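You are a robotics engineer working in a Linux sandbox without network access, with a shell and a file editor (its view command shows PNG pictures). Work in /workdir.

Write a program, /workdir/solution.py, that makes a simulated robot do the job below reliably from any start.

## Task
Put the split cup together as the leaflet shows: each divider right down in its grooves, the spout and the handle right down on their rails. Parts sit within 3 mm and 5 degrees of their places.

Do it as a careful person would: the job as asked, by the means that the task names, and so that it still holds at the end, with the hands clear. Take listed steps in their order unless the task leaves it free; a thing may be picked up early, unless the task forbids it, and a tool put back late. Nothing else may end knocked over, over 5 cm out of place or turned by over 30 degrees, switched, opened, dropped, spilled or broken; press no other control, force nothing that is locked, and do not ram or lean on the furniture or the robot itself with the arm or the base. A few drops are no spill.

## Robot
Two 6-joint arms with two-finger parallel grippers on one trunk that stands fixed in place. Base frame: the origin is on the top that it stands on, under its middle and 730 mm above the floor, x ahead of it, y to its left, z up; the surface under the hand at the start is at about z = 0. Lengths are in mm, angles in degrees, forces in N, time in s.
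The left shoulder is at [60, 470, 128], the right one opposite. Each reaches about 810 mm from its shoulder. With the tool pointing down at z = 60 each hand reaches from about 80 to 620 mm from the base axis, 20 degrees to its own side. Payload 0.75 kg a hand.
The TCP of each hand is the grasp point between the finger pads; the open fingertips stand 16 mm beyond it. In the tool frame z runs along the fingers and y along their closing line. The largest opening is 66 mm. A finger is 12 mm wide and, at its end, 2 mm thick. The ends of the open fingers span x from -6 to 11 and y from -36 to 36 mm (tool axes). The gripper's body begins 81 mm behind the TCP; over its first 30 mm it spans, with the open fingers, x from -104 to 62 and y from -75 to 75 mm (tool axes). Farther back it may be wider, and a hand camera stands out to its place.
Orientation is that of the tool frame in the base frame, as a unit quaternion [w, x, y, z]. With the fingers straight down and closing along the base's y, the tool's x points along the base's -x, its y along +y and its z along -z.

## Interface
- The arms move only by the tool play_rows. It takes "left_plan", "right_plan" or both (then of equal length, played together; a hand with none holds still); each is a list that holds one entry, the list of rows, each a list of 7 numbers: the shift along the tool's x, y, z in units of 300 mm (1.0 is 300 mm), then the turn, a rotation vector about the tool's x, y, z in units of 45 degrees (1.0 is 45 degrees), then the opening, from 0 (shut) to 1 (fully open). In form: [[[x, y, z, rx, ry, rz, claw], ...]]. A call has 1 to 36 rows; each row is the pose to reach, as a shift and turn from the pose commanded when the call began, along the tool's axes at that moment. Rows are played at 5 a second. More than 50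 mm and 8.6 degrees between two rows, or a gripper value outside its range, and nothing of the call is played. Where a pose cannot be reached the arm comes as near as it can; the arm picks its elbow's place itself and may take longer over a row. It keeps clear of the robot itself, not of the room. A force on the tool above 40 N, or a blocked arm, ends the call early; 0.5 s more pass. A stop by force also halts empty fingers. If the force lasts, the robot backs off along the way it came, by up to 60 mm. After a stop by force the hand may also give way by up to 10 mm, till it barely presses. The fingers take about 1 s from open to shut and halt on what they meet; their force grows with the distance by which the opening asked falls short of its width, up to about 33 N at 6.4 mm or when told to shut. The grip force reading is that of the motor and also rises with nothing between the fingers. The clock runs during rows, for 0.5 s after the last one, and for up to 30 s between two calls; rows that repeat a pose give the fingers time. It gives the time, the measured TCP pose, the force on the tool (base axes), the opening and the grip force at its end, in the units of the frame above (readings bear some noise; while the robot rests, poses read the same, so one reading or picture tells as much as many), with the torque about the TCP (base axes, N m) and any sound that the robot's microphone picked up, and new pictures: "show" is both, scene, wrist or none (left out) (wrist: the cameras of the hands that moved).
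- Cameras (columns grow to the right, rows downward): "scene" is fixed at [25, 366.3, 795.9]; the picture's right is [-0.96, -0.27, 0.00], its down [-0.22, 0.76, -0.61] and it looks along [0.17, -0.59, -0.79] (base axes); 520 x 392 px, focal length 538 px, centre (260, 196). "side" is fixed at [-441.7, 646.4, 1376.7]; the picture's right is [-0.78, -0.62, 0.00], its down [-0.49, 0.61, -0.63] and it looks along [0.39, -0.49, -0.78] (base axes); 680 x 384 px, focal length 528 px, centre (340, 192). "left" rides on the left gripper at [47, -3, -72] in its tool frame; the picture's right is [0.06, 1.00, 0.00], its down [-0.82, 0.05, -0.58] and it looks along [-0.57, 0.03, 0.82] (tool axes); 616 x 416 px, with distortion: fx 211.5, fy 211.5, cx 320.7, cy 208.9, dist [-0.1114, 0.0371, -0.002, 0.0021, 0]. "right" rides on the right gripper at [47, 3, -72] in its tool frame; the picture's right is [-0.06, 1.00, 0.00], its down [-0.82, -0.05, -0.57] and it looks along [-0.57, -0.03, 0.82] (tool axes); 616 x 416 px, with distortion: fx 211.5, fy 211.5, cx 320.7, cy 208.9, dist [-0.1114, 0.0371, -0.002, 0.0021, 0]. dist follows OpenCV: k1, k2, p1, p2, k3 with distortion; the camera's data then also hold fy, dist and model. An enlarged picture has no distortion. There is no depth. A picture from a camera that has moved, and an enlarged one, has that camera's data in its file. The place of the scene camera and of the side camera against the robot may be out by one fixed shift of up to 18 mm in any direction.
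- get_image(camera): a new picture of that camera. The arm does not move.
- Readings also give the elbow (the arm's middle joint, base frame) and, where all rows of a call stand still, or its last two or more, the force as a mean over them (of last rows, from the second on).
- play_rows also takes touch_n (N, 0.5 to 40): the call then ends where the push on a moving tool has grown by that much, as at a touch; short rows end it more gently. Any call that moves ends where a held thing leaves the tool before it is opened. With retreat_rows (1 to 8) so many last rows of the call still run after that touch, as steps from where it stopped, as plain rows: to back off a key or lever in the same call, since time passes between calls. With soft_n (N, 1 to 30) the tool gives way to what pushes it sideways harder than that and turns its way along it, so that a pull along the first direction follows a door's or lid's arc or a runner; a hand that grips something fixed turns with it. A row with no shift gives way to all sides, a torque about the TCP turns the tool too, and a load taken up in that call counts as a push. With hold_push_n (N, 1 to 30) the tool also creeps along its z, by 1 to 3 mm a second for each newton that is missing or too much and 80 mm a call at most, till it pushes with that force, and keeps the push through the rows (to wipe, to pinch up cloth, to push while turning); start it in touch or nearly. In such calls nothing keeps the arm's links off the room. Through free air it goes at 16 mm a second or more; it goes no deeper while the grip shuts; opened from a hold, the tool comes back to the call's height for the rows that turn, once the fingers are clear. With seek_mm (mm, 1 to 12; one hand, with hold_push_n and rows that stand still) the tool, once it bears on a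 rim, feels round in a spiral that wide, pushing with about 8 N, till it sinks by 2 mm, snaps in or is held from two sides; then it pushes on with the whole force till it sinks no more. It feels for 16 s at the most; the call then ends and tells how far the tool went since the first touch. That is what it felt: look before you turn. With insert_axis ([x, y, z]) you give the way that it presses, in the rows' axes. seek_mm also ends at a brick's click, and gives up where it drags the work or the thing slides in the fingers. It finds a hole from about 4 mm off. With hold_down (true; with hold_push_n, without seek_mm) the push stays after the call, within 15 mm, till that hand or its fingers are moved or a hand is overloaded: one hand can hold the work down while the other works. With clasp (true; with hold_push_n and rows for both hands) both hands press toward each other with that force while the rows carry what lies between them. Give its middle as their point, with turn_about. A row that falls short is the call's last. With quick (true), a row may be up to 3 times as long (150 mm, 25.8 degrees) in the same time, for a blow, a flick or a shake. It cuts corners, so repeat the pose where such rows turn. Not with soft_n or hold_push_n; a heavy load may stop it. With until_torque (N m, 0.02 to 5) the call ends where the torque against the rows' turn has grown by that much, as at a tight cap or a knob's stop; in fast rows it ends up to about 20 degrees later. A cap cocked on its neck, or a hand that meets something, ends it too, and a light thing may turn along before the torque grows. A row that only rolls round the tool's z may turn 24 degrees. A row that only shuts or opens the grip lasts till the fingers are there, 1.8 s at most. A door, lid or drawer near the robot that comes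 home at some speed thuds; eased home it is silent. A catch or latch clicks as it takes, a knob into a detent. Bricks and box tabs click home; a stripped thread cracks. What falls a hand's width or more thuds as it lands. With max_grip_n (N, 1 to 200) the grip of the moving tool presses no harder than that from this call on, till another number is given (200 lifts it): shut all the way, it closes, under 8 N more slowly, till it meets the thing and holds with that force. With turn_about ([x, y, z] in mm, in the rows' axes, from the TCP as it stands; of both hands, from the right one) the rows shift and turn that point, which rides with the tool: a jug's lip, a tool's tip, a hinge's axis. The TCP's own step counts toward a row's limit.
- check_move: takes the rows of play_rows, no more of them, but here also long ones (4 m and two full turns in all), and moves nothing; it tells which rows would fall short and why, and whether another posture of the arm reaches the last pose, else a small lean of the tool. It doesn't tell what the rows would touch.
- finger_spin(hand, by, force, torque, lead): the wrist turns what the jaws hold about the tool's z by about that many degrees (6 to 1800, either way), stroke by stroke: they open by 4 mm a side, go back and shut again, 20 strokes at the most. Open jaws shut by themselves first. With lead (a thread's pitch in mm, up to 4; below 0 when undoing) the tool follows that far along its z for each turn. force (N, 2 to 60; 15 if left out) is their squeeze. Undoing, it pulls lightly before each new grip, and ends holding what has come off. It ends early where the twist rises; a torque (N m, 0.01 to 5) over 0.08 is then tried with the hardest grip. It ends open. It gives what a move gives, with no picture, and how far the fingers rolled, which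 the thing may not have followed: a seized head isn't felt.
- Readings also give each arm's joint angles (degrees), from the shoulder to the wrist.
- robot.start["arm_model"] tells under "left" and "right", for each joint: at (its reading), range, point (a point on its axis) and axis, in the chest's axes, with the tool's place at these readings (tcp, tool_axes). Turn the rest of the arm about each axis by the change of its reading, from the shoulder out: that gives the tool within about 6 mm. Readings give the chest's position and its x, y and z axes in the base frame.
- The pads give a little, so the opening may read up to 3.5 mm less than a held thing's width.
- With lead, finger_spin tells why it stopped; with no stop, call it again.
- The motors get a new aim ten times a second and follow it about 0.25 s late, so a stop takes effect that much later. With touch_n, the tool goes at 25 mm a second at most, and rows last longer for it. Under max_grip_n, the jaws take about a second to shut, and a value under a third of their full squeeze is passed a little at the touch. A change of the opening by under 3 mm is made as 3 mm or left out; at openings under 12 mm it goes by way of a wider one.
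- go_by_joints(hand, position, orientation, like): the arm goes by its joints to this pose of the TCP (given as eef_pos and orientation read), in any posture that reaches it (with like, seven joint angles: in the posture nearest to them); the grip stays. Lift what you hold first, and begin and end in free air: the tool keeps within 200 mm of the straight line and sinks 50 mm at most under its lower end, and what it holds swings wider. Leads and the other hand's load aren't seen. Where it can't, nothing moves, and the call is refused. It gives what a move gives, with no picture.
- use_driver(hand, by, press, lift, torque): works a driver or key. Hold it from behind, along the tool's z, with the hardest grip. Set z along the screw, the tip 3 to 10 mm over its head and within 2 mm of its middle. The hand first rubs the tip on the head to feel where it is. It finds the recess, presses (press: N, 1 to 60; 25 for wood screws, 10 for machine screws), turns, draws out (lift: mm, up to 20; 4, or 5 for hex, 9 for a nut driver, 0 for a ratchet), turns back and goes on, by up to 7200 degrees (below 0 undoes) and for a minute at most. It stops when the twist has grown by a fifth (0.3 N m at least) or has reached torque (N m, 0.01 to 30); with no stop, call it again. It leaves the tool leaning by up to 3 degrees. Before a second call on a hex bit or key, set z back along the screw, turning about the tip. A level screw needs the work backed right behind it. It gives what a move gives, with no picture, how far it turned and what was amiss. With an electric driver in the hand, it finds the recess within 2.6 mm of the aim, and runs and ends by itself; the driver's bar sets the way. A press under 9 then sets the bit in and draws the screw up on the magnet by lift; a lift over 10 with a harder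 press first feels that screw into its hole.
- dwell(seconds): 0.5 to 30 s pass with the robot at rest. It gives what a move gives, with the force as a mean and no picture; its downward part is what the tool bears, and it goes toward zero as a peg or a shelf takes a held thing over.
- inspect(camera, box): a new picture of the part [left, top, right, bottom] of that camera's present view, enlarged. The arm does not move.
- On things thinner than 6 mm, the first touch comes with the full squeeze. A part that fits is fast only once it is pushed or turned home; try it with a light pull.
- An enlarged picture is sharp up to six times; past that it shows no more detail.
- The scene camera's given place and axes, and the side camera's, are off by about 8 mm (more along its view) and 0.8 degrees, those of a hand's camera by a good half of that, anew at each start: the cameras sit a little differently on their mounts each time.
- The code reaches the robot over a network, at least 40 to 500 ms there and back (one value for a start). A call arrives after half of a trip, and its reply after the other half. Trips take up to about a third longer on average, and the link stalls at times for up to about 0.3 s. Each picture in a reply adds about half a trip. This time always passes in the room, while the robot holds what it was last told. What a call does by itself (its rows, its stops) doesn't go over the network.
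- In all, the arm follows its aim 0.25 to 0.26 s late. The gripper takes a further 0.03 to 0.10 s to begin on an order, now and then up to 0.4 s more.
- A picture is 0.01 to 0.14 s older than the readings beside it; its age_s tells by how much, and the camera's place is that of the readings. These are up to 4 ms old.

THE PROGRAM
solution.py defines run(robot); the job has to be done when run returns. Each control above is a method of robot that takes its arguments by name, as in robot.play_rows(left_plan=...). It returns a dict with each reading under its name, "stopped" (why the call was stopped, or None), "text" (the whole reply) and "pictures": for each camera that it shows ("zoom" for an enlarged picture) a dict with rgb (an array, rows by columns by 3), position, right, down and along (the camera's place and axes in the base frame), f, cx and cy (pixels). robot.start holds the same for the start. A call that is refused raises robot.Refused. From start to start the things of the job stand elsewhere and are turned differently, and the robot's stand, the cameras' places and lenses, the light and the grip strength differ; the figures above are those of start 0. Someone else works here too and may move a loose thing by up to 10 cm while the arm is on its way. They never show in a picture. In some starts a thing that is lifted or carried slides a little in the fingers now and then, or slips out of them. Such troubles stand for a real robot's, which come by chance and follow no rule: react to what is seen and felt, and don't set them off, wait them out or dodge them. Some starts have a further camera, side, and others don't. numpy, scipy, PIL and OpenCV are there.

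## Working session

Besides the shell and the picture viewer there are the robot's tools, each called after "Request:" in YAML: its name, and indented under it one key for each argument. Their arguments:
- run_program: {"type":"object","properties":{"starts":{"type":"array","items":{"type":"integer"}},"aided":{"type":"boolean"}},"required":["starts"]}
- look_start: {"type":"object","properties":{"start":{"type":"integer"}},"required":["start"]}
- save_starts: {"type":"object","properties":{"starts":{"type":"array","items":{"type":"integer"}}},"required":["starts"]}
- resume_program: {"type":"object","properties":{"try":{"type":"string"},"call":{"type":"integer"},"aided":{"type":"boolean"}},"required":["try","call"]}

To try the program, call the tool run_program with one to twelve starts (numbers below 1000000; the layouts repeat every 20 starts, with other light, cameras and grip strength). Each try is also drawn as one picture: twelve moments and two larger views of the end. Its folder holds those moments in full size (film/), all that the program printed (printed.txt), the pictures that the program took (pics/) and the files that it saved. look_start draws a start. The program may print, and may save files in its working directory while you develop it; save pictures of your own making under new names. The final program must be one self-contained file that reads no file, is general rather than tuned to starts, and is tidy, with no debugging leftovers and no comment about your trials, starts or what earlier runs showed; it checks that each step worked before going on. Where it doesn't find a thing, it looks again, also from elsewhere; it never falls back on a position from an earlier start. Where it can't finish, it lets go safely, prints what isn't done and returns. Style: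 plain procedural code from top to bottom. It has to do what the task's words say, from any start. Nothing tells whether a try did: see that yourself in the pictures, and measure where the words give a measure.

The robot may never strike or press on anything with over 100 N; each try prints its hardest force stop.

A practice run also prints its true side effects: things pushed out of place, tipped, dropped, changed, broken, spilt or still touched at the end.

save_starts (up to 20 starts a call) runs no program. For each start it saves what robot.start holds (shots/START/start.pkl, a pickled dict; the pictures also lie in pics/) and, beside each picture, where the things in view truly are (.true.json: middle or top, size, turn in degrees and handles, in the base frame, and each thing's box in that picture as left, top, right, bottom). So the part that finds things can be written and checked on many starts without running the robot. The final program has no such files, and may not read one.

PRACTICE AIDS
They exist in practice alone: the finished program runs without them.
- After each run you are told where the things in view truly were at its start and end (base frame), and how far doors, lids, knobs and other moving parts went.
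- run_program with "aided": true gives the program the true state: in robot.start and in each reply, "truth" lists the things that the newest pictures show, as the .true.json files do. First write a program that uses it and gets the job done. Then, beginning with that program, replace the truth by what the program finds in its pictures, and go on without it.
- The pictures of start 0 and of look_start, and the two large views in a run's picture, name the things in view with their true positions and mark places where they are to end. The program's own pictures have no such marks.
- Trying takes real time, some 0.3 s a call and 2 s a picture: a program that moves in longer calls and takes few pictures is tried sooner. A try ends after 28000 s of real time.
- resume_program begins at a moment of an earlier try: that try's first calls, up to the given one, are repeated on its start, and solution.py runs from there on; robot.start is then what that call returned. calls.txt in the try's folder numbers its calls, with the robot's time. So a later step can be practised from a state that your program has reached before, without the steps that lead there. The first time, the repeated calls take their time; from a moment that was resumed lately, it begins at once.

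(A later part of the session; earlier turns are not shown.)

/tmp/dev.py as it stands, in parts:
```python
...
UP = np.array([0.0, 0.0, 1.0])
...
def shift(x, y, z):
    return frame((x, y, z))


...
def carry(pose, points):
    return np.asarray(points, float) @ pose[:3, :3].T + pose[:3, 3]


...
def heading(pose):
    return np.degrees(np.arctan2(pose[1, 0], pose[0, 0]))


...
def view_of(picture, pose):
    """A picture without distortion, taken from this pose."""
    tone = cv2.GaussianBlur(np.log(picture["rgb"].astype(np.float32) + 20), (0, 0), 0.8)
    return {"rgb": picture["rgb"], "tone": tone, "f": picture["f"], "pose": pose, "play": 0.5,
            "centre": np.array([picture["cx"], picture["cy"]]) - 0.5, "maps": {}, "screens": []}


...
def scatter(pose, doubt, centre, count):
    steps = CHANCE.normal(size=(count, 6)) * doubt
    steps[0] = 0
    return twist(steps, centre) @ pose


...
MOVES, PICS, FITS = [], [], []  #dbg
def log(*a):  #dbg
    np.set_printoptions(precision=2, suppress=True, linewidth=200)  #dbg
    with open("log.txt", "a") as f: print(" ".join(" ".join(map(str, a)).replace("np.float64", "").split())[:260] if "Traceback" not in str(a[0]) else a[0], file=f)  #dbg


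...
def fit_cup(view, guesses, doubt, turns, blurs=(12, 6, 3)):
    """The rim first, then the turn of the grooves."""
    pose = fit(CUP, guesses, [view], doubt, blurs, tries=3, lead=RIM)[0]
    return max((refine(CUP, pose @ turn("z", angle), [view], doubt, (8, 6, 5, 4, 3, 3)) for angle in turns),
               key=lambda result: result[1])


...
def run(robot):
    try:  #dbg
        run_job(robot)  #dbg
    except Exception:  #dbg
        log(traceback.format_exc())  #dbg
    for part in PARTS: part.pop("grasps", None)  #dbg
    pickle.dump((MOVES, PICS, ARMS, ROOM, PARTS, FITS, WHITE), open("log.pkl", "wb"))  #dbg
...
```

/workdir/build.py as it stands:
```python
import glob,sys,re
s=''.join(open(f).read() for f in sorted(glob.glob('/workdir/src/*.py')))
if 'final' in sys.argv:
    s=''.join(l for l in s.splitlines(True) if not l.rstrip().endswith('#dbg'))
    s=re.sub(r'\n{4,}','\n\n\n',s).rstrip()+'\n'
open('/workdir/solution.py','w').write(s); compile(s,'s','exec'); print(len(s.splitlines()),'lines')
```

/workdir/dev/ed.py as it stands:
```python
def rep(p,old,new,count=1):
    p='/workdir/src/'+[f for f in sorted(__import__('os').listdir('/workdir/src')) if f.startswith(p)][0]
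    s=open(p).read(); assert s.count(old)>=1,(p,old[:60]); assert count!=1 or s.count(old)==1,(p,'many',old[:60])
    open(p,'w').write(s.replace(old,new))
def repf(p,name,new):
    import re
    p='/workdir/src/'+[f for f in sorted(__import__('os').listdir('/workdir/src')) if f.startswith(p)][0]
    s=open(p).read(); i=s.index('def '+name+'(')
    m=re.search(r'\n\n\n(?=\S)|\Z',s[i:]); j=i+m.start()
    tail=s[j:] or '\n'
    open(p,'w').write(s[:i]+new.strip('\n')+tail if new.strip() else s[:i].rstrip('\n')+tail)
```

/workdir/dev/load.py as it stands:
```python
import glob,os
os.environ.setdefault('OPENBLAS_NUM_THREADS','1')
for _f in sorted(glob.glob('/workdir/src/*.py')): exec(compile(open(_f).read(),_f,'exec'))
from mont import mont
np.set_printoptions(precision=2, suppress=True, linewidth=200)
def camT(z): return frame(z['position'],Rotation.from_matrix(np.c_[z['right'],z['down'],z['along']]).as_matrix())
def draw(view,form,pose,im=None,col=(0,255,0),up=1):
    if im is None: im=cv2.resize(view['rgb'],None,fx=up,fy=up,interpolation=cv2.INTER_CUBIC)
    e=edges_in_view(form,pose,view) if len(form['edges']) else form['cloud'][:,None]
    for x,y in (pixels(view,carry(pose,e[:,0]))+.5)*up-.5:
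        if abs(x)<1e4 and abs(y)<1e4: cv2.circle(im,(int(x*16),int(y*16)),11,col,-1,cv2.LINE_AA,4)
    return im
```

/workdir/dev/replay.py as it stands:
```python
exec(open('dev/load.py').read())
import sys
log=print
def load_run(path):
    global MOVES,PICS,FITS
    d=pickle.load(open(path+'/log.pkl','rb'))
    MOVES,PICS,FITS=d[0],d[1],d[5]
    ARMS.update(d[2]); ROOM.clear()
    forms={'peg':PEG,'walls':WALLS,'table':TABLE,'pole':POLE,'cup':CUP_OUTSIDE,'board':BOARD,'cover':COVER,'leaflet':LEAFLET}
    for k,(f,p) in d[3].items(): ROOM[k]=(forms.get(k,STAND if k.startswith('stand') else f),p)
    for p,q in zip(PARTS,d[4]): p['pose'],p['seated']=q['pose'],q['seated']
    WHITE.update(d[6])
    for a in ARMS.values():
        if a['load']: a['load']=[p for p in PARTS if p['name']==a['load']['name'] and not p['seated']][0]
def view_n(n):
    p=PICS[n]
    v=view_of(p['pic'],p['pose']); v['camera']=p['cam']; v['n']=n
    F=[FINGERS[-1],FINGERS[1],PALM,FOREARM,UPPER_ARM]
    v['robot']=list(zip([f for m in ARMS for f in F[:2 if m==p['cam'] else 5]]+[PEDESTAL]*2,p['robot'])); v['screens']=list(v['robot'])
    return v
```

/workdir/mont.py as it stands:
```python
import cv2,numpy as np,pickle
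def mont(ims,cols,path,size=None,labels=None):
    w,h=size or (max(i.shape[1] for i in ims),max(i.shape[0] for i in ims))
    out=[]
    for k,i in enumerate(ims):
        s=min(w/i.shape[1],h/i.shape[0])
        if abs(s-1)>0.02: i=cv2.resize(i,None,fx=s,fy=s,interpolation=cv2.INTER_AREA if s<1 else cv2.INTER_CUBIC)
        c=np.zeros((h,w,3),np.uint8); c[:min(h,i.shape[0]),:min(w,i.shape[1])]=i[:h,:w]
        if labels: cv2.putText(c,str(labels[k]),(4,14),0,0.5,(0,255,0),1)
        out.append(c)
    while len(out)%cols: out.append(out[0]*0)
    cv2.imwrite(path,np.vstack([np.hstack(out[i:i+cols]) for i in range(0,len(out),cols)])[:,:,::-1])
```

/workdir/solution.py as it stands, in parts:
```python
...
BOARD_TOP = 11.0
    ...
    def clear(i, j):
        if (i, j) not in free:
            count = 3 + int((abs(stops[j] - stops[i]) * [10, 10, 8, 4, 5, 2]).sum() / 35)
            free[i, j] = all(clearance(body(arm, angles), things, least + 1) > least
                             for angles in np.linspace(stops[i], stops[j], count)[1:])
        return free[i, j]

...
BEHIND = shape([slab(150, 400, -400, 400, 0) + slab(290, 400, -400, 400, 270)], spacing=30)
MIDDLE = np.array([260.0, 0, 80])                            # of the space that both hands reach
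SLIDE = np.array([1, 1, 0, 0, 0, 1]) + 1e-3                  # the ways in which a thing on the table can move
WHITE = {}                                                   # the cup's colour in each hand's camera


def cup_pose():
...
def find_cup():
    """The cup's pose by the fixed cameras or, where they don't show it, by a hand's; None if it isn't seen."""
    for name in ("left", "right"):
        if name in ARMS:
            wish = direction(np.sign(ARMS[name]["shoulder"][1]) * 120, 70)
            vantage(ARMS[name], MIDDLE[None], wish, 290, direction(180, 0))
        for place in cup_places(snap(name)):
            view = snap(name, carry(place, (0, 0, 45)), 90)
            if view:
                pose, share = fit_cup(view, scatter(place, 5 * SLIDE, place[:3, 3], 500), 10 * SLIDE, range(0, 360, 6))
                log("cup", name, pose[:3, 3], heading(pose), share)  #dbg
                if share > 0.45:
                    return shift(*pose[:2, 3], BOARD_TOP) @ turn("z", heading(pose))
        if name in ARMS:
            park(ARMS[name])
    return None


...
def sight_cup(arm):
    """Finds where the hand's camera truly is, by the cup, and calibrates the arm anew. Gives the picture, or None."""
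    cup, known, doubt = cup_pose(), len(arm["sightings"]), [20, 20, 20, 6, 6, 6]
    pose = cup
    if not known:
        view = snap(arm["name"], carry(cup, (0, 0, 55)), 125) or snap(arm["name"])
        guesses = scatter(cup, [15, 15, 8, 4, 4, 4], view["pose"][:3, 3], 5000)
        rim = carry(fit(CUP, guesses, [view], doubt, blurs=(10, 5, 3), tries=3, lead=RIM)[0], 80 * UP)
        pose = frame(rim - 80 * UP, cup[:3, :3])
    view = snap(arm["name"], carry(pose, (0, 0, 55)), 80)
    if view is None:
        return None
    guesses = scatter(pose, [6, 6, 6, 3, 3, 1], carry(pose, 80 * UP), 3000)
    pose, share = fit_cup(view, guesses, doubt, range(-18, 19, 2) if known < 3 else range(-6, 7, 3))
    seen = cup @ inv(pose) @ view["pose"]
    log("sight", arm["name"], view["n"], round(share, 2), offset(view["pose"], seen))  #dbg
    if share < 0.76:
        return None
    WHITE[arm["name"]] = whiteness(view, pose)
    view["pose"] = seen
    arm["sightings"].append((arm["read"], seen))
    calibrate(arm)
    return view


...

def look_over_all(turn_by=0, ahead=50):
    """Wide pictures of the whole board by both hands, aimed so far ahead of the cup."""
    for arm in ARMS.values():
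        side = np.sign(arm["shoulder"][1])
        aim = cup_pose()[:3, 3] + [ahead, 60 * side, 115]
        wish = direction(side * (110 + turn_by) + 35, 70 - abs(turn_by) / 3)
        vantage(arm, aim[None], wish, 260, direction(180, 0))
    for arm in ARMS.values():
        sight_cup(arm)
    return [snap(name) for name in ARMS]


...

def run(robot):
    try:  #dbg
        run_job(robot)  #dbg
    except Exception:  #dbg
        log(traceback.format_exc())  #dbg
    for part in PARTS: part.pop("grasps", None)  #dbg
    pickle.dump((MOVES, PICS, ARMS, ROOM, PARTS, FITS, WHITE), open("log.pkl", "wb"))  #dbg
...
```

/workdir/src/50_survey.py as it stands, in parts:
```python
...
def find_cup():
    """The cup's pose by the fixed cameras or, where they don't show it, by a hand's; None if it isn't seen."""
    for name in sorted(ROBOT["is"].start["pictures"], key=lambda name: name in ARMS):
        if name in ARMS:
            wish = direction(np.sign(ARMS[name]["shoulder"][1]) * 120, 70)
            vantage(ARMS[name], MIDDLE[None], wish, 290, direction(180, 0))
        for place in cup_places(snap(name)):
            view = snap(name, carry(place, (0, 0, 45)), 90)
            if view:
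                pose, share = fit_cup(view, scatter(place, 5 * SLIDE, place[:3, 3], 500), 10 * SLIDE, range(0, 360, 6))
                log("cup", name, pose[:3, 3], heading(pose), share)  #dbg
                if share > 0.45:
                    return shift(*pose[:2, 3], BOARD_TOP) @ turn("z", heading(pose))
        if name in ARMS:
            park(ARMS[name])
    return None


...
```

```bash
cd /workdir && grep -h "^cup \(scene\|side\)" runs/01[2-9]*/log.txt | awk '{print $2, substr($NF,1,4)}' | sort | uniq -c | awk '{printf "%s:%s x%s, ", $2,$3,$1}'; echo; for s in 61 64 70 71; do grep "^cup \(left\|right\|at\)" runs/020_start$s/log.txt | head -7 | cut -c1-100; echo; done
cat > dev/t2.py <<'E'
exec(open('dev/load.py').read())
from PIL import Image
ims=[]
for s in (61,64):
    d=pickle.load(open(f'runs/020_start{s}/log.pkl','rb'))
    for n in (0,1,2,4,5):
        ims.append(Image.fromarray(d[1][n]['pic']['rgb']).resize((308,208)))
W=Image.new('RGB',(308*5,208*2))
for i,im in enumerate(ims): W.paste(im,(308*(i%5),208*(i//5)))
W.save('v/f020.png')
E
python dev/t2.py
```

```text
scene:0.08 x1, scene:0.13 x1, scene:0.49 x1, scene:0.53 x1, scene:0.57 x3, scene:0.59 x1, scene:0.61 x3, scene:0.68 x1, scene:0.70 x1, scene:0.72 x1, scene:0.73 x1, scene:0.75 x1, scene:0.76 x1, scene:0.79 x1, scene:0.84 x1, scene:0.86 x1, scene:0.87 x2, scene:0.88 x1, scene:0.89 x6, scene:0.90 x4, scene:0.91 x5, scene:0.92 x2, scene:0.93 x2, scene:0.94 x2, 
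cup left [155.21 49.18 10.98] 3.3349235612376784 0.4445945945945946
cup left [193.74 229.54 11. ] -114.12724515049648 0.14682080924855492
cup left [398.47 75.21 11. ] 161.95080527119083 0.17299107142857142
cup right [153.52 81.05 11.01] 153.4289264614892 0.3688888888888889
cup right [416.58 42.49 11.02] -103.4009780416177 0.16592920353982302
cup right [218.4 21.12 11. ] 12.88710098107401 0.1170534813319879

cup left [285.74 -81.16 10.98] -176.17973452252886 0.40078201368523947
cup left [482.55 -51.08 11. ] -25.48476801283793 0.2188235294117647
cup left [469.08 34.77 11. ] -176.71170679338675 0.22110552763819097
cup right [ 274.17 -100.42 11.02] -0.6503631140362153 0.38073394495412843
cup right [463.56 -80.6 11. ] -35.314530064420744 0.20276497695852536
cup right [362.05 293.5 11. ] -176.2006674532142 0.19863013698630136

cup left [322.08 -76.28 10.94] 0.05079335842051293 0.3492769744160178
cup left [369.02 -8.18 10.99] 143.80196987509655 0.11325028312570781
cup left [228.46 -34.08 11.03] 26.938164420385643 0.0864321608040201
cup right [319.87 -92.85 11. ] 1.1537099342975425 0.48711340206185566
cup at [329.71 -96.71 11. ] 1.1537099342975425
cup left 47 0.77 [ 0.24 -0.21 0.78 0.02 0.24 0.04]
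cup left 48 0.77 [-0.34 -0.17 0.21 0.07 -0. 0.03]

cup left [161.59 44.63 11. ] -178.8910142581867 0.4242021276595745
cup left [327.34 -38.91 11.02] 126.37549895713983 0.18450560652395515
cup left [361.55 35.75 11. ] 13.632055928629798 0.19514767932489452
cup right [182.61 61.93 11.01] -2.812528786430097 0.5933852140077821
cup at [166.1 46.84 11. ] -2.812528786430097
cup right 42 0.92 [ 0.39 0.48 0.72 -0.14 -0.04 0.11]
cup right 43 0.91 [ 0.41 0.34 0.89 -0.12 0. 0.06]
```

View /workdir/v/f020.png

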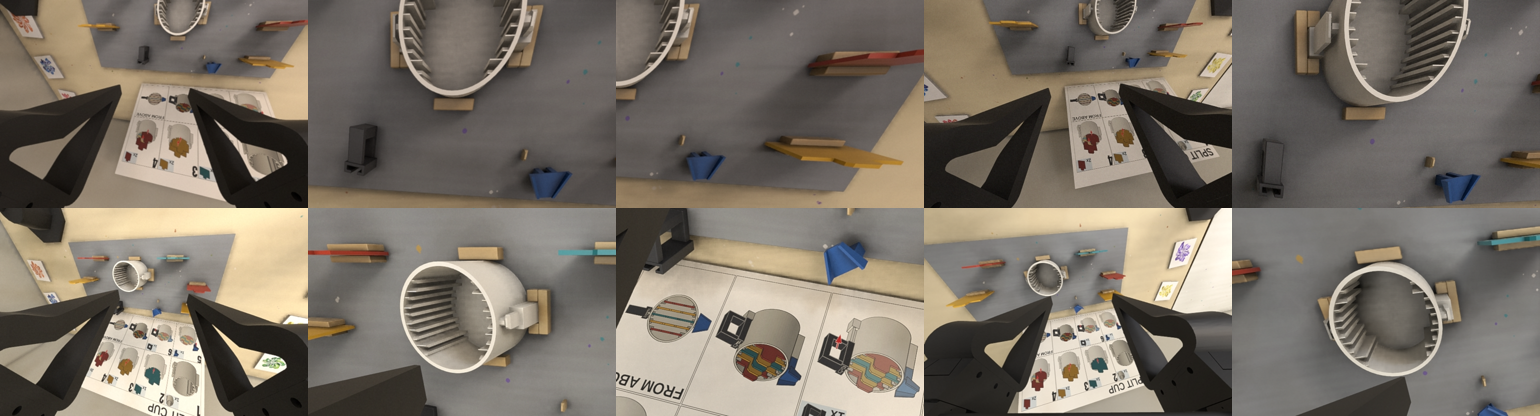

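```bash
cd /workdir && cat > dev/t5.py <<'E'
exec(open('dev/load.py').read())
import glob,re,json
def test(run):
    d=pickle.load(open(run+'/log.pkl','rb')); P=d[1]
    lines=[l for l in open(run+'/log.txt') if re.match(r'cup (scene|side|left \[|right \[)',l)]
    zo=[p for p in P[:12] if p['pic']['f']>1.05*{'scene':560,'side':560}.get(p['cam'],215)][:len(lines)]
    truth=[t for p in P[:30] for t in (p['truth'] or []) if t['name']=='split cup']
    c=np.array(truth[0]['centre'][:2])
    out=[]
    for l,p in zip(lines,zo):
        place=shift(*map(float,l.split('[')[1].split(']')[0].split()[:2]),11)
        view=view_of(p['pic'],p['pose'])
        pose,share=fit_cup(view,scatter(place,[5,5,8,2,2,1],carry(place,80*UP),1500),[10,10,15,4,4,10],range(0,360,6))
        out.append(f"{p['cam']} {float(l.split()[-1]):.2f}->{share:.2f} e{np.round(carry(pose,80*UP)-[*c,91])} h{heading(pose):.0f}")
    print(run[5:],' | '.join(out))
runs=sorted(glob.glob('runs/01[4-9]*'))
low=[r for r in runs if any(float(l.split()[-1])<0.72 for l in open(r+'/log.txt') if l.startswith('cup scene'))]
for r in low+runs[2:5]+sorted(glob.glob('runs/020*')): test(r)
E
python dev/t5.py 2>&1 | sed -e 's/  */ /g' | cut -c1-300
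```

```text
014_start29 scene 0.57->0.93 e[ 17. -16. 13.] h-1
015_start11 scene 0.61->0.92 e[-4. -4. 16.] h-0
015_start2 scene 0.71->0.93 e[-16. 13. 12.] h1
016_start20 scene 0.62->0.95 e[-2. 8. 15.] h1
016_start28 scene 0.68->0.94 e[ 3. 17. 10.] h-0
016_start30 scene 0.61->0.93 e[-13. 1. 16.] h-0
016_start36 scene 0.49->0.94 e[12. 18. 21.] h0
016_start38 scene 0.60->0.92 e[ -3. -15. 6.] h-1
018_start46 scene 0.58->0.94 e[-2. -2. 18.] h0
018_start56 scene 0.53->0.93 e[13. 8. 14.] h-0
015_start1 scene 0.92->0.93 e[-4. 13. 4.] h-0
015_start11 scene 0.61->0.92 e[-4. -4. 16.] h-0
015_start12 scene 0.91->0.93 e[-10. 22. 1.] h0
020_start61 left 0.44->0.71 e[-14. -0. 12.] h1 | left 0.15->0.16 e[ 24. 187. -11.] h-113 | left 0.17->0.18 e[228. 25. 2.] h-0 | right 0.37->0.60 e[-13. 21. 11.] h77 | right 0.17->0.19 e[247. -7. -2.] h-72 | right 0.12->0.13 e[ 48. -27. -8.] h-126
020_start64 left 0.40->0.91 e[17. 11. -9.] h3 | left 0.22->0.24 e[209. 51. 5.] h130 | left 0.22->0.22 e[184. 133. 1.] h-44 | right 0.38->0.87 e[ 8. -1. -10.] h3 | right 0.20->0.21 e[167. 25. 7.] h49 | right 0.20->0.17 e[ 92. 392. 2.] h5
020_start70 left 0.35->0.73 e[ 4. 19. -12.] h-2 | left 0.11->0.13 e[53. 89. -7.] h140 | left 0.09->0.10 e[-90. 64. -13.] h102 | right 0.49->0.69 e[-1. 7. 5.] h2
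020_start71 left 0.42->0.87 e[-9. -4. 10.] h-0 | left 0.18->0.21 e[156. -86. 3.] h124 | left 0.20->0.22 e[191. -14. 1.] h103 | right 0.59->0.94 e[12. 12. -0.] h-3
```

```bash
cd /workdir && cat > dev/e_1.py <<'E'
exec(open('dev/ed.py').read())
rep('50','''                pose, share = fit_cup(view, scatter(place, 5 * SLIDE, place[:3, 3], 500), 10 * SLIDE, range(0, 360, 6))
''','''                guesses = scatter(place, [5, 5, 8, 2, 2, 1], carry(place, 80 * UP), 1500)
                pose, share = fit_cup(view, guesses, [10, 10, 15, 4, 4, 10], range(0, 360, 6))
''')
rep('50','''                if share > 0.45:
                    return shift(*pose[:2, 3], BOARD_TOP)''','''                if share > 0.65:
                    return shift(*carry(pose, 80 * UP)[:2], BOARD_TOP)''')
rep('50','''MIDDLE = np.array([260.0, 0, 80])  ''','''MIDDLE = np.array([220.0, 0, 80])  ''')
rep('50','''SLIDE = np.array([1, 1, 0, 0, 0, 1]) + 1e-3                  # the ways in which a thing on the table can move
''','')
rep('55','''def look_over_all(''','''SLIDE = np.array([1, 1, 0, 0, 0, 1]) + 1e-3                  # the ways in which a thing on the table can move


def look_over_all(''')
E
python dev/e_1.py && python build.py && grep -n SLIDE solution.py | cut -c1-80 && sed -i 's/for name in sorted(ROBOT\["is"\].start\["pictures"\], key=lambda name: name in ARMS):/for name in ("left", "right"):/' solution.py
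```

```text
1993 lines
900:SLIDE = np.array([1, 1, 0, 0, 0, 1]) + 1e-3                  # the ways in w
973:        poses = np.concatenate([scatter(pose, spread * SLIDE * [1, 2, 1, 1, 
974:    pose = refine(LEAFLET, best[0], views, 3 * SLIDE, (3, 3, 2, 2))[0]
```

Request:
run_program:
  starts: [61,64,67]
  aided: true

```text
start 61: the program ran to its end; ended at 958 s after 464 calls; force stops 0; side effects: none; picture: runs/021_start61/film.png
truly, at the start (base frame, mm): narrow divider middle [120.0, -85.0, 58.0], turned -90.0 degrees; medium divider middle [266.0, 260.0, 58.0], turned -90.0 degrees; wide divider middle [120.0, 185.0, 58.0], turned -90.0 degrees; medium divider middle [196.0, -160.0, 58.0], turned -90.0 degrees; narrow divider middle [195.0, 260.0, 58.0], turned -90.0 degrees; cup handle middle [263.0, -45.0, 37.0], turned 171.0 degrees; pouring spout middle [290.0, 157.0, 31.0], turned 7.0 degrees; blue poured coaster middle [335.0, -500.0, 4.0], turned -84.0 degrees; red poured coaster middle [495.0, -485.0, 4.0], turned -95.0 degrees; orange poured coaster middle [175.0, -490.0, 4.0], turned -93.0 degrees; split cup leaflet middle [461.0, 140.0, 133.0], turned -89.0 degrees; yellow poured coaster middle [325.0, 585.0, 4.0], turned -97.0 degrees; purple poured coaster middle [165.0, 595.0, 4.0], turned -86.0 degrees; green poured coaster middle [485.0, 600.0, 4.0], turned -88.0 degrees; split cup middle [170.0, 50.0, 51.0], turned -90.0 degrees
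truly, at the end (base frame, mm): narrow divider middle [195.0, 50.0, 62.0], turned -90.0 degrees; medium divider middle [183.0, 50.0, 62.0], turned -90.0 degrees; wide divider middle [170.0, 51.0, 62.0], turned -90.0 degrees; medium divider middle [156.0, 51.0, 62.0], turned -90.0 degrees; narrow divider middle [144.0, 50.0, 62.0], turned -90.0 degrees; cup handle middle [170.0, -17.0, 55.0], turned -90.0 degrees; pouring spout middle [170.0, 108.0, 81.0], turned 90.0 degrees; orange poured coaster middle [175.0, -490.0, 4.0], turned -93.0 degrees; blue poured coaster middle [335.0, -500.0, 4.0], turned -84.0 degrees; yellow poured coaster middle [325.0, 585.0, 4.0], turned -97.0 degrees; purple poured coaster middle [165.0, 595.0, 4.0], turned -86.0 degrees; split cup leaflet middle [461.0, 140.0, 133.0], turned -89.0 degrees; red poured coaster middle [495.0, -485.0, 4.0], turned -95.0 degrees; green poured coaster middle [485.0, 600.0, 4.0], turned -88.0 degrees; split cup middle [170.0, 50.0, 51.0], turned -90.0 degrees
The cup is put together.

start 64: the program ran to its end; ended at 918 s after 410 calls; force stops 0; side effects: none; picture: runs/021_start64/film.png
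truly, at the start (base frame, mm): narrow divider middle [220.0, -235.0, 58.0], turned -90.0 degrees; medium divider middle [366.0, 110.0, 58.0], turned -90.0 degrees; wide divider middle [220.0, 35.0, 58.0], turned -90.0 degrees; medium divider middle [296.0, -310.0, 58.0], turned -90.0 degrees; narrow divider middle [295.0, 110.0, 58.0], turned -90.0 degrees; cup handle middle [408.0, -192.0, 37.0], turned 175.0 degrees; pouring spout middle [403.0, -21.0, 31.0], turned -147.0 degrees; split cup middle [270.0, -100.0, 51.0], turned -90.0 degrees; split cup leaflet middle [550.0, -42.0, 133.0], turned -92.0 degrees; cup parts board middle [290.0, -100.0, 18.0], turned -90.0 degrees
truly, at the end (base frame, mm): narrow divider middle [295.0, -100.0, 62.0], turned 90.0 degrees; medium divider middle [282.0, -100.0, 62.0], turned -90.0 degrees; wide divider middle [269.0, -99.0, 62.0], turned -90.0 degrees; medium divider middle [256.0, -99.0, 62.0], turned -90.0 degrees; narrow divider middle [243.0, -99.0, 62.0], turned -90.0 degrees; cup handle middle [269.0, -167.0, 55.0], turned -90.0 degrees; pouring spout middle [269.0, -42.0, 81.0], turned 90.0 degrees; purple poured coaster middle [265.0, 445.0, 4.0], turned -86.0 degrees; yellow poured coaster middle [425.0, 435.0, 4.0], turned -97.0 degrees; orange poured coaster middle [275.0, -640.0, 4.0], turned -93.0 degrees; split cup middle [269.0, -99.0, 51.0], turned -90.0 degrees; blue poured coaster middle [435.0, -650.0, 4.0], turned -84.0 degrees; cup parts board middle [290.0, -100.0, 18.0], turned -90.0 degrees
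The cup is put together.

start 67: the program ran to its end; ended at 964 s after 437 calls; force stops 0; side effects: none; picture: runs/021_start67/film.png
truly, at the start (base frame, mm): narrow divider middle [270.0, -135.0, 58.0], turned -90.0 degrees; medium divider middle [416.0, 210.0, 58.0], turned -90.0 degrees; wide divider middle [270.0, 135.0, 58.0], turned -90.0 degrees; medium divider middle [346.0, -210.0, 58.0], turned -90.0 degrees; narrow divider middle [345.0, 210.0, 58.0], turned -90.0 degrees; cup handle middle [437.0, -151.0, 37.0], turned 87.0 degrees; pouring spout middle [438.0, 106.0, 31.0], turned -45.0 degrees; split cup middle [320.0, 0.0, 51.0], turned -90.0 degrees; cup parts board middle [340.0, 0.0, 18.0], turned -90.0 degrees; split cup leaflet middle [598.0, 1.0, 133.0], turned -95.0 degrees; purple poured coaster middle [315.0, 545.0, 4.0], turned -86.0 degrees
truly, at the end (base frame, mm): narrow divider middle [347.0, 0.0, 62.0], turned 91.0 degrees; medium divider middle [333.0, 0.0, 62.0], turned -89.0 degrees; wide divider middle [320.0, 1.0, 62.0], turned -90.0 degrees; medium divider middle [307.0, -1.0, 62.0], turned -90.0 degrees; narrow divider middle [294.0, 0.0, 62.0], turned -90.0 degrees; cup handle middle [320.0, -68.0, 55.0], turned -90.0 degrees; pouring spout middle [320.0, 57.0, 81.0], turned 90.0 degrees; orange poured coaster middle [325.0, -540.0, 4.0], turned -93.0 degrees; purple poured coaster middle [315.0, 545.0, 4.0], turned -86.0 degrees; yellow poured coaster middle [475.0, 535.0, 4.0], turned -97.0 degrees; blue poured coaster middle [485.0, -550.0, 4.0], turned -84.0 degrees
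The cup is put together.
```

```bash
cd /workdir && python build.py && cat > dev/margins.py <<'E'
import glob,re,sys,collections,numpy as np
runs=sorted(r for p in sys.argv[1:] for r in glob.glob('runs/'+p+'*'))
D=collections.defaultdict(list)
def nums(s): return [float(x) for x in re.findall(r'-?\d+\.?\d*(?:e-?\d+)?',s)]
for r in runs:
    try: L=open(r+'/log.txt').read().split('\n')
    except: continue
    n=r[5:].replace('_start','/'); cal=collections.Counter(); seen=False; last={}
    for l in L:
        l=l.strip()
        if l.startswith('cup at'): seen=True
        if l.startswith('sight') and not seen:
            cal[l.split()[1]]+=nums(l)[1]>=0.76; D['sight'].append((nums(l)[1],n))
        if re.match(r'cup (left|right) \d',l): D['cupview'].append((nums(l)[1],n)); D['-cupoff'].append((-np.linalg.norm(nums(l)[2:5]),n))
        if l.startswith('leaflet'): D['leaflet'].append((nums(l)[7],n))
        if l.startswith('found'): D['found '+l.split()[1]].append((nums(l.split(']')[1])[0],n))
        if l.startswith('in hand'): D['inhand'].append((nums(l)[0],n))
        if l.startswith('sits'):
            v=nums(l)
            if v[0]>0.6 and abs(v[3])<4 and np.hypot(v[1],v[2])<4:
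                k=l.split()[1]; k=k if k in('spout','handle') else 'div'
                D['sits '+k].append((v[0],n)); D['-xy '+k].append((-np.hypot(v[1],v[2]),n)); D['-z '+k].append((-abs(v[3]),n)); D['-turn '+k].append((-np.linalg.norm(v[4:7]),n))
    for k,c in cal.items(): D['sightings'].append((c,n))
for k,v in sorted(D.items()):
    v.sort(); print(f'{k:14} n{len(v)} med {v[len(v)//2][0]:.2f} low:',' '.join(f'{a:.2f}@{b}' for a,b in v[:5]))
E
python dev/margins.py 015 016 017 018 019 020 021
```

```text
1993 lines
-cupoff        n1357 med -1.31 low: -4.10@016/38 -4.02@016/36 -4.01@016/38 -3.83@016/38 -3.82@019/50
-turn div      n178 med -0.26 low: -1.22@020/70 -1.09@015/11 -0.90@020/70 -0.83@021/67 -0.80@019/48
-turn handle   n33 med -1.15 low: -1.77@015/9 -1.51@019/53 -1.51@015/1 -1.51@016/23 -1.49@015/13
-turn spout    n33 med -0.45 low: -2.08@016/23 -1.72@017/37 -1.19@016/35 -1.05@016/30 -0.92@015/9
-xy div        n178 med -0.45 low: -1.48@020/70 -1.29@016/36 -1.17@020/70 -1.06@016/39 -1.05@016/36
-xy handle     n33 med -0.37 low: -1.21@015/9 -0.79@016/35 -0.76@018/45 -0.74@017/37 -0.68@015/1
-xy spout      n33 med -0.47 low: -0.89@018/46 -0.77@021/61 -0.69@016/23 -0.68@016/39 -0.60@020/70
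-z div         n178 med -0.06 low: -0.34@020/70 -0.31@020/70 -0.25@015/7 -0.24@016/23 -0.23@018/41
-z handle      n33 med -0.26 low: -1.12@019/53 -1.08@016/23 -1.08@021/61 -1.00@016/35 -0.99@015/13
-z spout       n33 med -0.20 low: -0.93@018/46 -0.78@016/35 -0.50@017/43 -0.39@015/11 -0.34@021/61
cupview        n1357 med 0.89 low: 0.38@017/47 0.41@017/47 0.49@017/47 0.56@017/47 0.63@018/41
found handle   n116 med 0.81 low: 0.67@018/46 0.68@018/46 0.69@018/41 0.70@017/41 0.71@015/7
found medium   n194 med 0.86 low: 0.70@016/24 0.70@016/39 0.71@016/38 0.71@018/46 0.71@018/50
found narrow   n212 med 0.83 low: 0.70@017/47 0.70@018/50 0.71@018/50 0.73@016/23 0.74@016/28
found spout    n106 med 0.88 low: 0.71@017/43 0.73@017/43 0.74@019/48 0.74@019/50 0.75@018/48
found wide     n45 med 0.89 low: 0.81@016/39 0.83@021/64 0.84@015/12 0.85@016/23 0.85@016/24
inhand         n592 med 0.91 low: 0.61@019/48 0.63@018/46 0.66@018/46 0.66@019/48 0.70@015/11
leaflet        n37 med 5.70 low: 4.86@015/12 4.90@018/45 4.99@016/36 5.25@015/1 5.25@015/2
sight          n444 med 0.92 low: 0.77@021/64 0.79@020/70 0.81@020/70 0.82@015/13 0.82@020/70
sightings      n74 med 6.00 low: 6.00@015/1 6.00@015/1 6.00@015/11 6.00@015/11 6.00@015/12
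sits div       n178 med 0.94 low: 0.79@016/37 0.82@016/35 0.82@018/41 0.83@020/70 0.84@018/56
sits handle    n33 med 0.93 low: 0.82@015/9 0.85@015/2 0.86@018/45 0.86@020/71 0.88@015/1
sits spout     n33 med 0.92 low: 0.80@018/46 0.84@016/35 0.84@017/43 0.84@020/70 0.84@021/67
```

```bash
cd /workdir && grep "^sight\|^errors" runs/020_start70/log.txt | head -18 | sed -e 's/  */ /g' | cut -c1-140; grep "^ *sits\|^entered\|^not set\|^in hand" runs/020_start70/log.txt | sed -e 's/  */ /g' | cut -c1-120 | head -40; cat > dev/t2.py <<'E'
exec(open('dev/replay.py').read())
from PIL import Image
load_run('runs/020_start70')
ims=[]
for n in (47,48,10,16):
    ims.append(Image.fromarray(PICS[n]['pic']['rgb']))
    print(n,PICS[n]['cam'],PICS[n]['pic']['rgb'].shape,PICS[n]['pic']['f'])
W=Image.new('RGB',(616*2,417*2))
for i,im in enumerate(ims): W.paste(im,(616*(i%2),417*(i//2)))
W.save('v/f020.png')
E
python dev/t2.py
```

```text
sight left 7 0.82 [-4.87 2.69 7.2 -2.76 0.3 4.18]
sight left 8 0.81 [ 0.03 0.32 -0.5 -0.11 0.01 -0.07]
sight left 9 0.91 [ 2.07 4.01 -2.48 -0.51 0.25 -0.12]
sight left 10 0.88 [-0.1 0.02 0. 0.17 0.08 0.03]
sight left 11 0.83 [ 1.2 -0.25 -1.54 0.44 0.2 0.35]
sight left 12 0.79 [-0. 0.26 -0.52 -0.13 -0. -0.03]
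errors [ 1.98 -0.11 0.12 -2.16 -2.76 -0.8 -21.31 3.42 1.11 -2.72 -0.68 0.53 -0.22 0.11 0.13]
sight right 14 0.9 [19.45 1.1 -8.6 -1.38 -0.08 -0.34]
sight right 15 0.88 [10.71 6.09 4.93 -0.1 -0.21 -0.01]
sight right 16 0.92 [-0.42 0.92 0.56 0.04 -0.2 -0.16]
sight right 17 0.88 [-1.37 -0.99 -0.38 0.47 -0.13 -0.08]
sight right 18 0.9 [-0.24 -0.76 -0.51 0.14 0.01 0. ]
sight right 19 0.86 [-1.4 -0.22 -0.9 0.05 -0.26 -0.02]
errors [ 1.39 0.35 -0.15 -1.72 -0.96 1.74 22.98 0.88 1.28 -8.82 -0.67 2. 0.2 -0.18 0.18]
sight left 20 0.8 [-0.2 -0.47 0.1 0.1 0.12 -0.05]
sight right 21 0.92 [-0.63 1.02 1.13 0.04 -0.17 0.18]
not settled [ 0.61 0.5 5.44 0.46 -0.24 -0.16]
in hand 0.75 [-0.53 -0.35 -1.28 0.19 -0.11 -0.25]
in hand 0.94 [-0.15 0.16 0.95 -0.49 0.45 -0.07]
entered 68.3 [ 0.94 1.03 -68.26 1.56 -1.22 0.12] [ 0.7 -0.1 3.1]
sits wide divider 0.86 [ 0.67 -0.65 -0.31 0.02 -0.3 -0.14]
in hand 0.73 [-0.52 -0.5 -2.31 0.19 -0.29 -0.24]
in hand 0.75 [ -0.03 2.41 10.67 -10.83 0.05 0.28]
in hand 0.75 [-0.21 -0.92 -9.01 10.2 -0.23 -0.2 ]
in hand 0.91 [ 0.03 0.81 0.2 0.23 0.03 -0.12]
entered 68.5 [ 0.92 1.33 -68.46 1.03 -1. 0.03] [-2.8 -2.5 -0.6]
sits medium divider 0.83 [ 0.22 -0.31 -0.19 0.04 -0.88 -0.17]
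not settled [ 1.55 -0.01 0.74 -0.17 -0.52 -0.16]
in hand 0.8 [-0.61 0.74 -0.11 -0.23 -0.22 -0.1 ]
not settled [ 0.07 0.45 -2.78 0.08 0.22 0.2 ]
in hand 0.99 [-0.11 -0.78 0.29 -0.1 0.21 -0.02]
entered 71.0 [ 1. 0.35 -70.96 -0.57 -0.63 -0.26] [-3.1 6.8 -1.2]
sits medium divider 0.93 [-1.1 0.4 0.2 0.57 0.72 0.81]
in hand 0.75 [-1.06 0.47 0.6 -0.24 0.03 -0.22]
in hand 0.91 [ 0.77 0.51 -0.36 0.53 -0.33 0.54]
not settled [ 1.1 -0.53 2.15 -0.04 -0.24 0.17]
entered 69.6 [ -0.27 0.02 -69.61 0.69 -0.53 0.08] [-1.7 -1.5 0.7]
sits narrow divider 0.88 [ 0.17 -0.73 -0.34 0.12 0.08 -0.66]
in hand 0.74 [-1.4 -0.06 -0.97 -0.12 0.13 -0.04]
in hand 0.89 [-0.05 -0.68 -0.51 -0.03 -0.05 0.01]
entered 67.8 [ 0.11 0.63 -67.77 1.31 -0.69 0.07] [1. 0.9 2.7]
sits narrow divider 0.88 [ 0.46 1.41 -0.05 0.35 -0.57 -0.09]
in hand 0.87 [ 0.1 1.77 0.43 0.33 -0.3 -0.55]
in hand 0.89 [-1.34 -1.41 -0.24 -0.53 -0.4 -0.25]
not settled [ 1.16 2.23 2.69 0.77 -0.32 0.03]
in hand 0.87 [-0.25 -0.98 -0.59 0.01 0.09 0.45]
not settled [ 1.06 1.13 2.79 0.21 -0.04 0.04]
entered 19.5 [ 0.15 1. -19.54 0.83 -0.56 0.11] [-6.7 -9.9 -1.1]
sits spout 0.84 [ 0.54 0.26 0.07 -0.69 -0.26 -0.33]
in hand 0.85 [-1.72 0.02 0.37 0.41 0.01 0.11]
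in hand 0.92 [ 1.53 -0.91 -1.47 0.65 0.16 -0.5 ]
entered 40.5 [ 0.51 0.91 -40.51 0.53 -1. 0.37] [-1.5 -1.1 -0.3]
sits handle 0.9 [ 0.1 -0.37 -0.41 0.28 -0.16 -0.2 ]
47 left (417, 616, 3) 469.2
48 left (417, 616, 3) 458.1
10 left (417, 616, 3) 512.3
16 right (417, 616, 3) 509.9
```

View /workdir/v/f020.png

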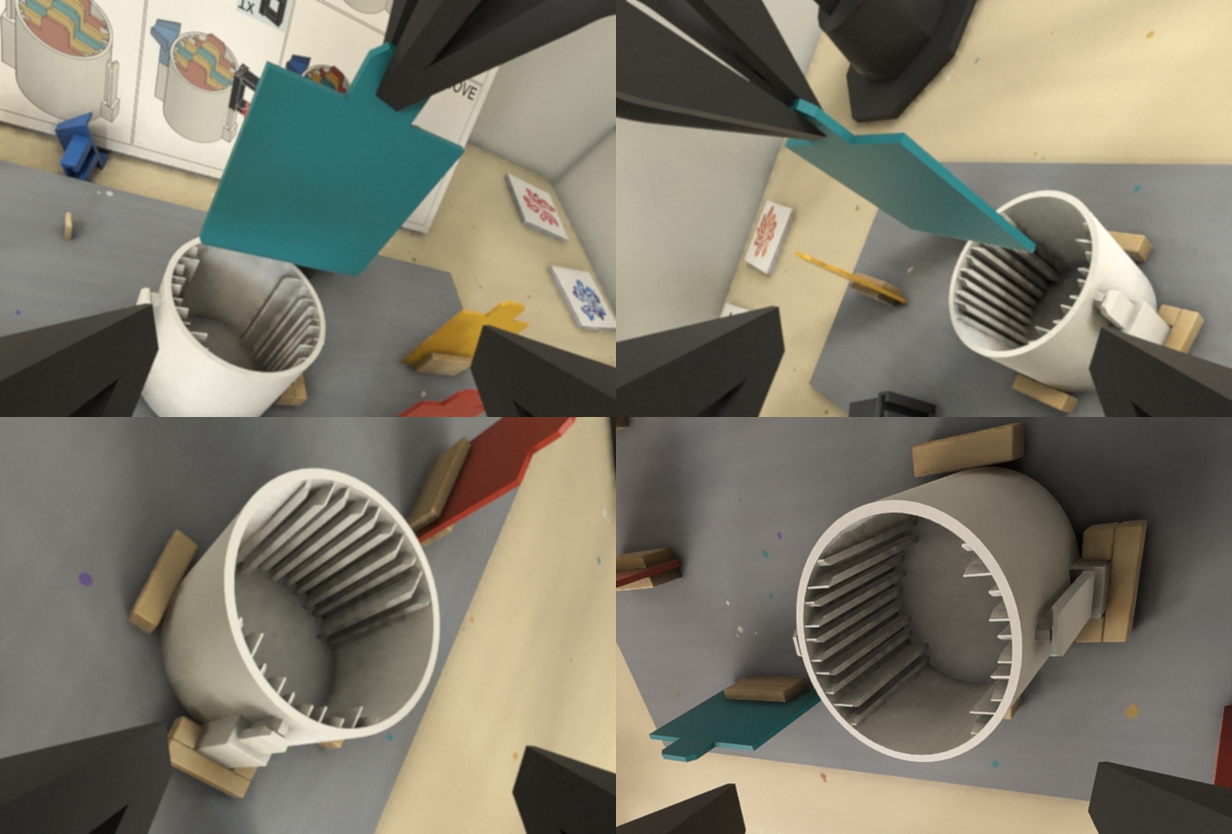

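```bash
cd /workdir && cat > dev/e_1.py <<'E'
exec(open('dev/ed.py').read())
rep('50','    if share < 0.76:','    if share < (0.66 if known < 6 else 0.76):')
rep('90','''def run(robot):
    try:  #dbg''','''def run(robot):
    """Fits the parts one by one, stopping at the first that can't be fitted, and takes the hands clear."""
    try:  #dbg''')
E
python dev/e_1.py && python build.py final && python dev/lint.py && grep -n -i "dbg\|log(\|pickle\|open(\|truth\|INJECT\|trial\|start [0-9]" solution.py | cut -c1-130; grep -n "#" solution.py | grep -v "# ---" | cut -c1-140; head -20 solution.py; tail -52 solution.py
cp solution.py final_v1.py
```

```text
1926 lines
unused tops ['run']
keys never read ['blue', 'handle', 'red', 'spout', 'teal', 'walls', 'x', 'y', 'yellow', 'z']
lines 1926 {120: 0, 130: 0, 140: 0}
no docstring ['turn', 'new_divider']
270:    tone = cv2.GaussianBlur(np.log(picture["rgb"].astype(np.float32) + 20), (0, 0), 0.8)
605:        trial = dict(arm, errors=errors)
606:        gaps = [offset(chain(trial, read + errors[:6])[6] @ eye_in_tool(trial), seen)
918:        tone = np.log((cv2.GaussianBlur(view["rgb"].astype(np.float32), (0, 0), 1) + 6) / WHITE[view["camera"]])
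977:    scores = np.exp(np.nansum(np.log(np.add(votes, 0.005)), 0) / np.maximum(seen, 1))
415:SAG = np.array([0, 0.16, 0.15, 0.9, 0.5, 0])                 # degrees a joint gives for each N m
416:STICK = np.array([0.23, 0.55, 0.35, 0.12, 0.1, 0.2])         # degrees a joint trails its order
417:# The likely size of what the calibration finds: six joint offsets, the base's shift, the camera's shift and turn.
618:        "walls": (WALLS, shift(170, 50, 0))}                # as near as the stand lets them be, till the cup is found
767:MIDDLE = np.array([220.0, 0, 80])                            # of the space that both hands reach
768:WHITE = {}                                                   # the cup's colour in each hand's camera
881:SLIDE = np.array([1, 1, 0, 0, 0, 1]) + 1e-3                  # the ways in which a thing on the table can move
"""Puts the split cup together in the leaflet's order: wide, medium and narrow dividers, spout, handle.

The shapes of the parts are fitted to the edges in enlarged pictures. The cup serves to calibrate both
arms. Each part is measured in the fingers, steered in, let go, pressed down if need be, and checked.
Lengths are in mm and angles in degrees; a pose is a 4 x 4 matrix in the base frame.
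"""
import itertools

import cv2
import numpy as np
from numpy.linalg import inv, norm
from scipy.optimize import least_squares
from scipy.spatial import ConvexHull
from scipy.spatial.transform import Rotation

UP = np.array([0.0, 0.0, 1.0])
CHANCE = np.random.default_rng(0)


# ---------------------------------------------------------------- frames
    return part["seated"]


# ---------------------------------------------------------------- the job

def get_bearings():
    """Finds the cup, calibrates the arms, and finds the leaflet and the parts. Gives what went wrong, or None."""
    for arm in ARMS.values():
        park(arm)
    cup, views = find_cup(), []
    if cup is None:
        return "the cup wasn't found"
    place_cup(cup)
    for arm in ARMS.values():
        views += calibrate_on_cup(arm)
        if len(arm["sightings"]) < 4:
            return "the %s arm couldn't be calibrated" % arm["name"]
        move_cup(shift(*-np.mean([one["errors"][6:8] for one in ARMS.values() if one["sightings"]], axis=0), 0), views)
        park(arm)
    place_cup(max((cup_pose() @ turn("z", angle) for angle in (0, 180)),
                  key=lambda pose: sum(refine(CUP, pose, [view], [1, 1, 1, 0.3, 0.3, 0.3], (3, 3))[1]
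                                       for view in views)))
    wide = look_over_all()
    leaflet = find_leaflet(wide)
    if leaflet is None:
        wide = wide + look_over_all(35)
        leaflet = find_leaflet(wide)
    if leaflet is not None:
        ROOM["leaflet"] = LEAFLET, leaflet
    find_parts(PARTS, wide)
    return None


def run(robot):
    """Fits the parts one by one, stopping at the first that can't be fitted, and takes the hands clear."""
    ROBOT["is"] = robot
    for name in ("left", "right"):
        ARMS[name] = new_arm(robot.start, name)
    take_readings(robot.start)
    for arm in ARMS.values():
        arm["order"] = arm["read"] - sag(arm, arm["read"])
    trouble = get_bearings()
    for part in PARTS if trouble is None else ():
        if not fit_part(part):
            trouble = "the %s couldn't be fitted" % part["name"]
            break
    for arm in ARMS.values():
        if arm["load"]:
            set_down(arm, arm["load"])
        park(arm)
    missing = [part["name"] for part in PARTS if not part["seated"]]
    print("Not done, as %s. Still out: %s." % (trouble, ", ".join(missing)) if missing else "The cup is put together.")
```

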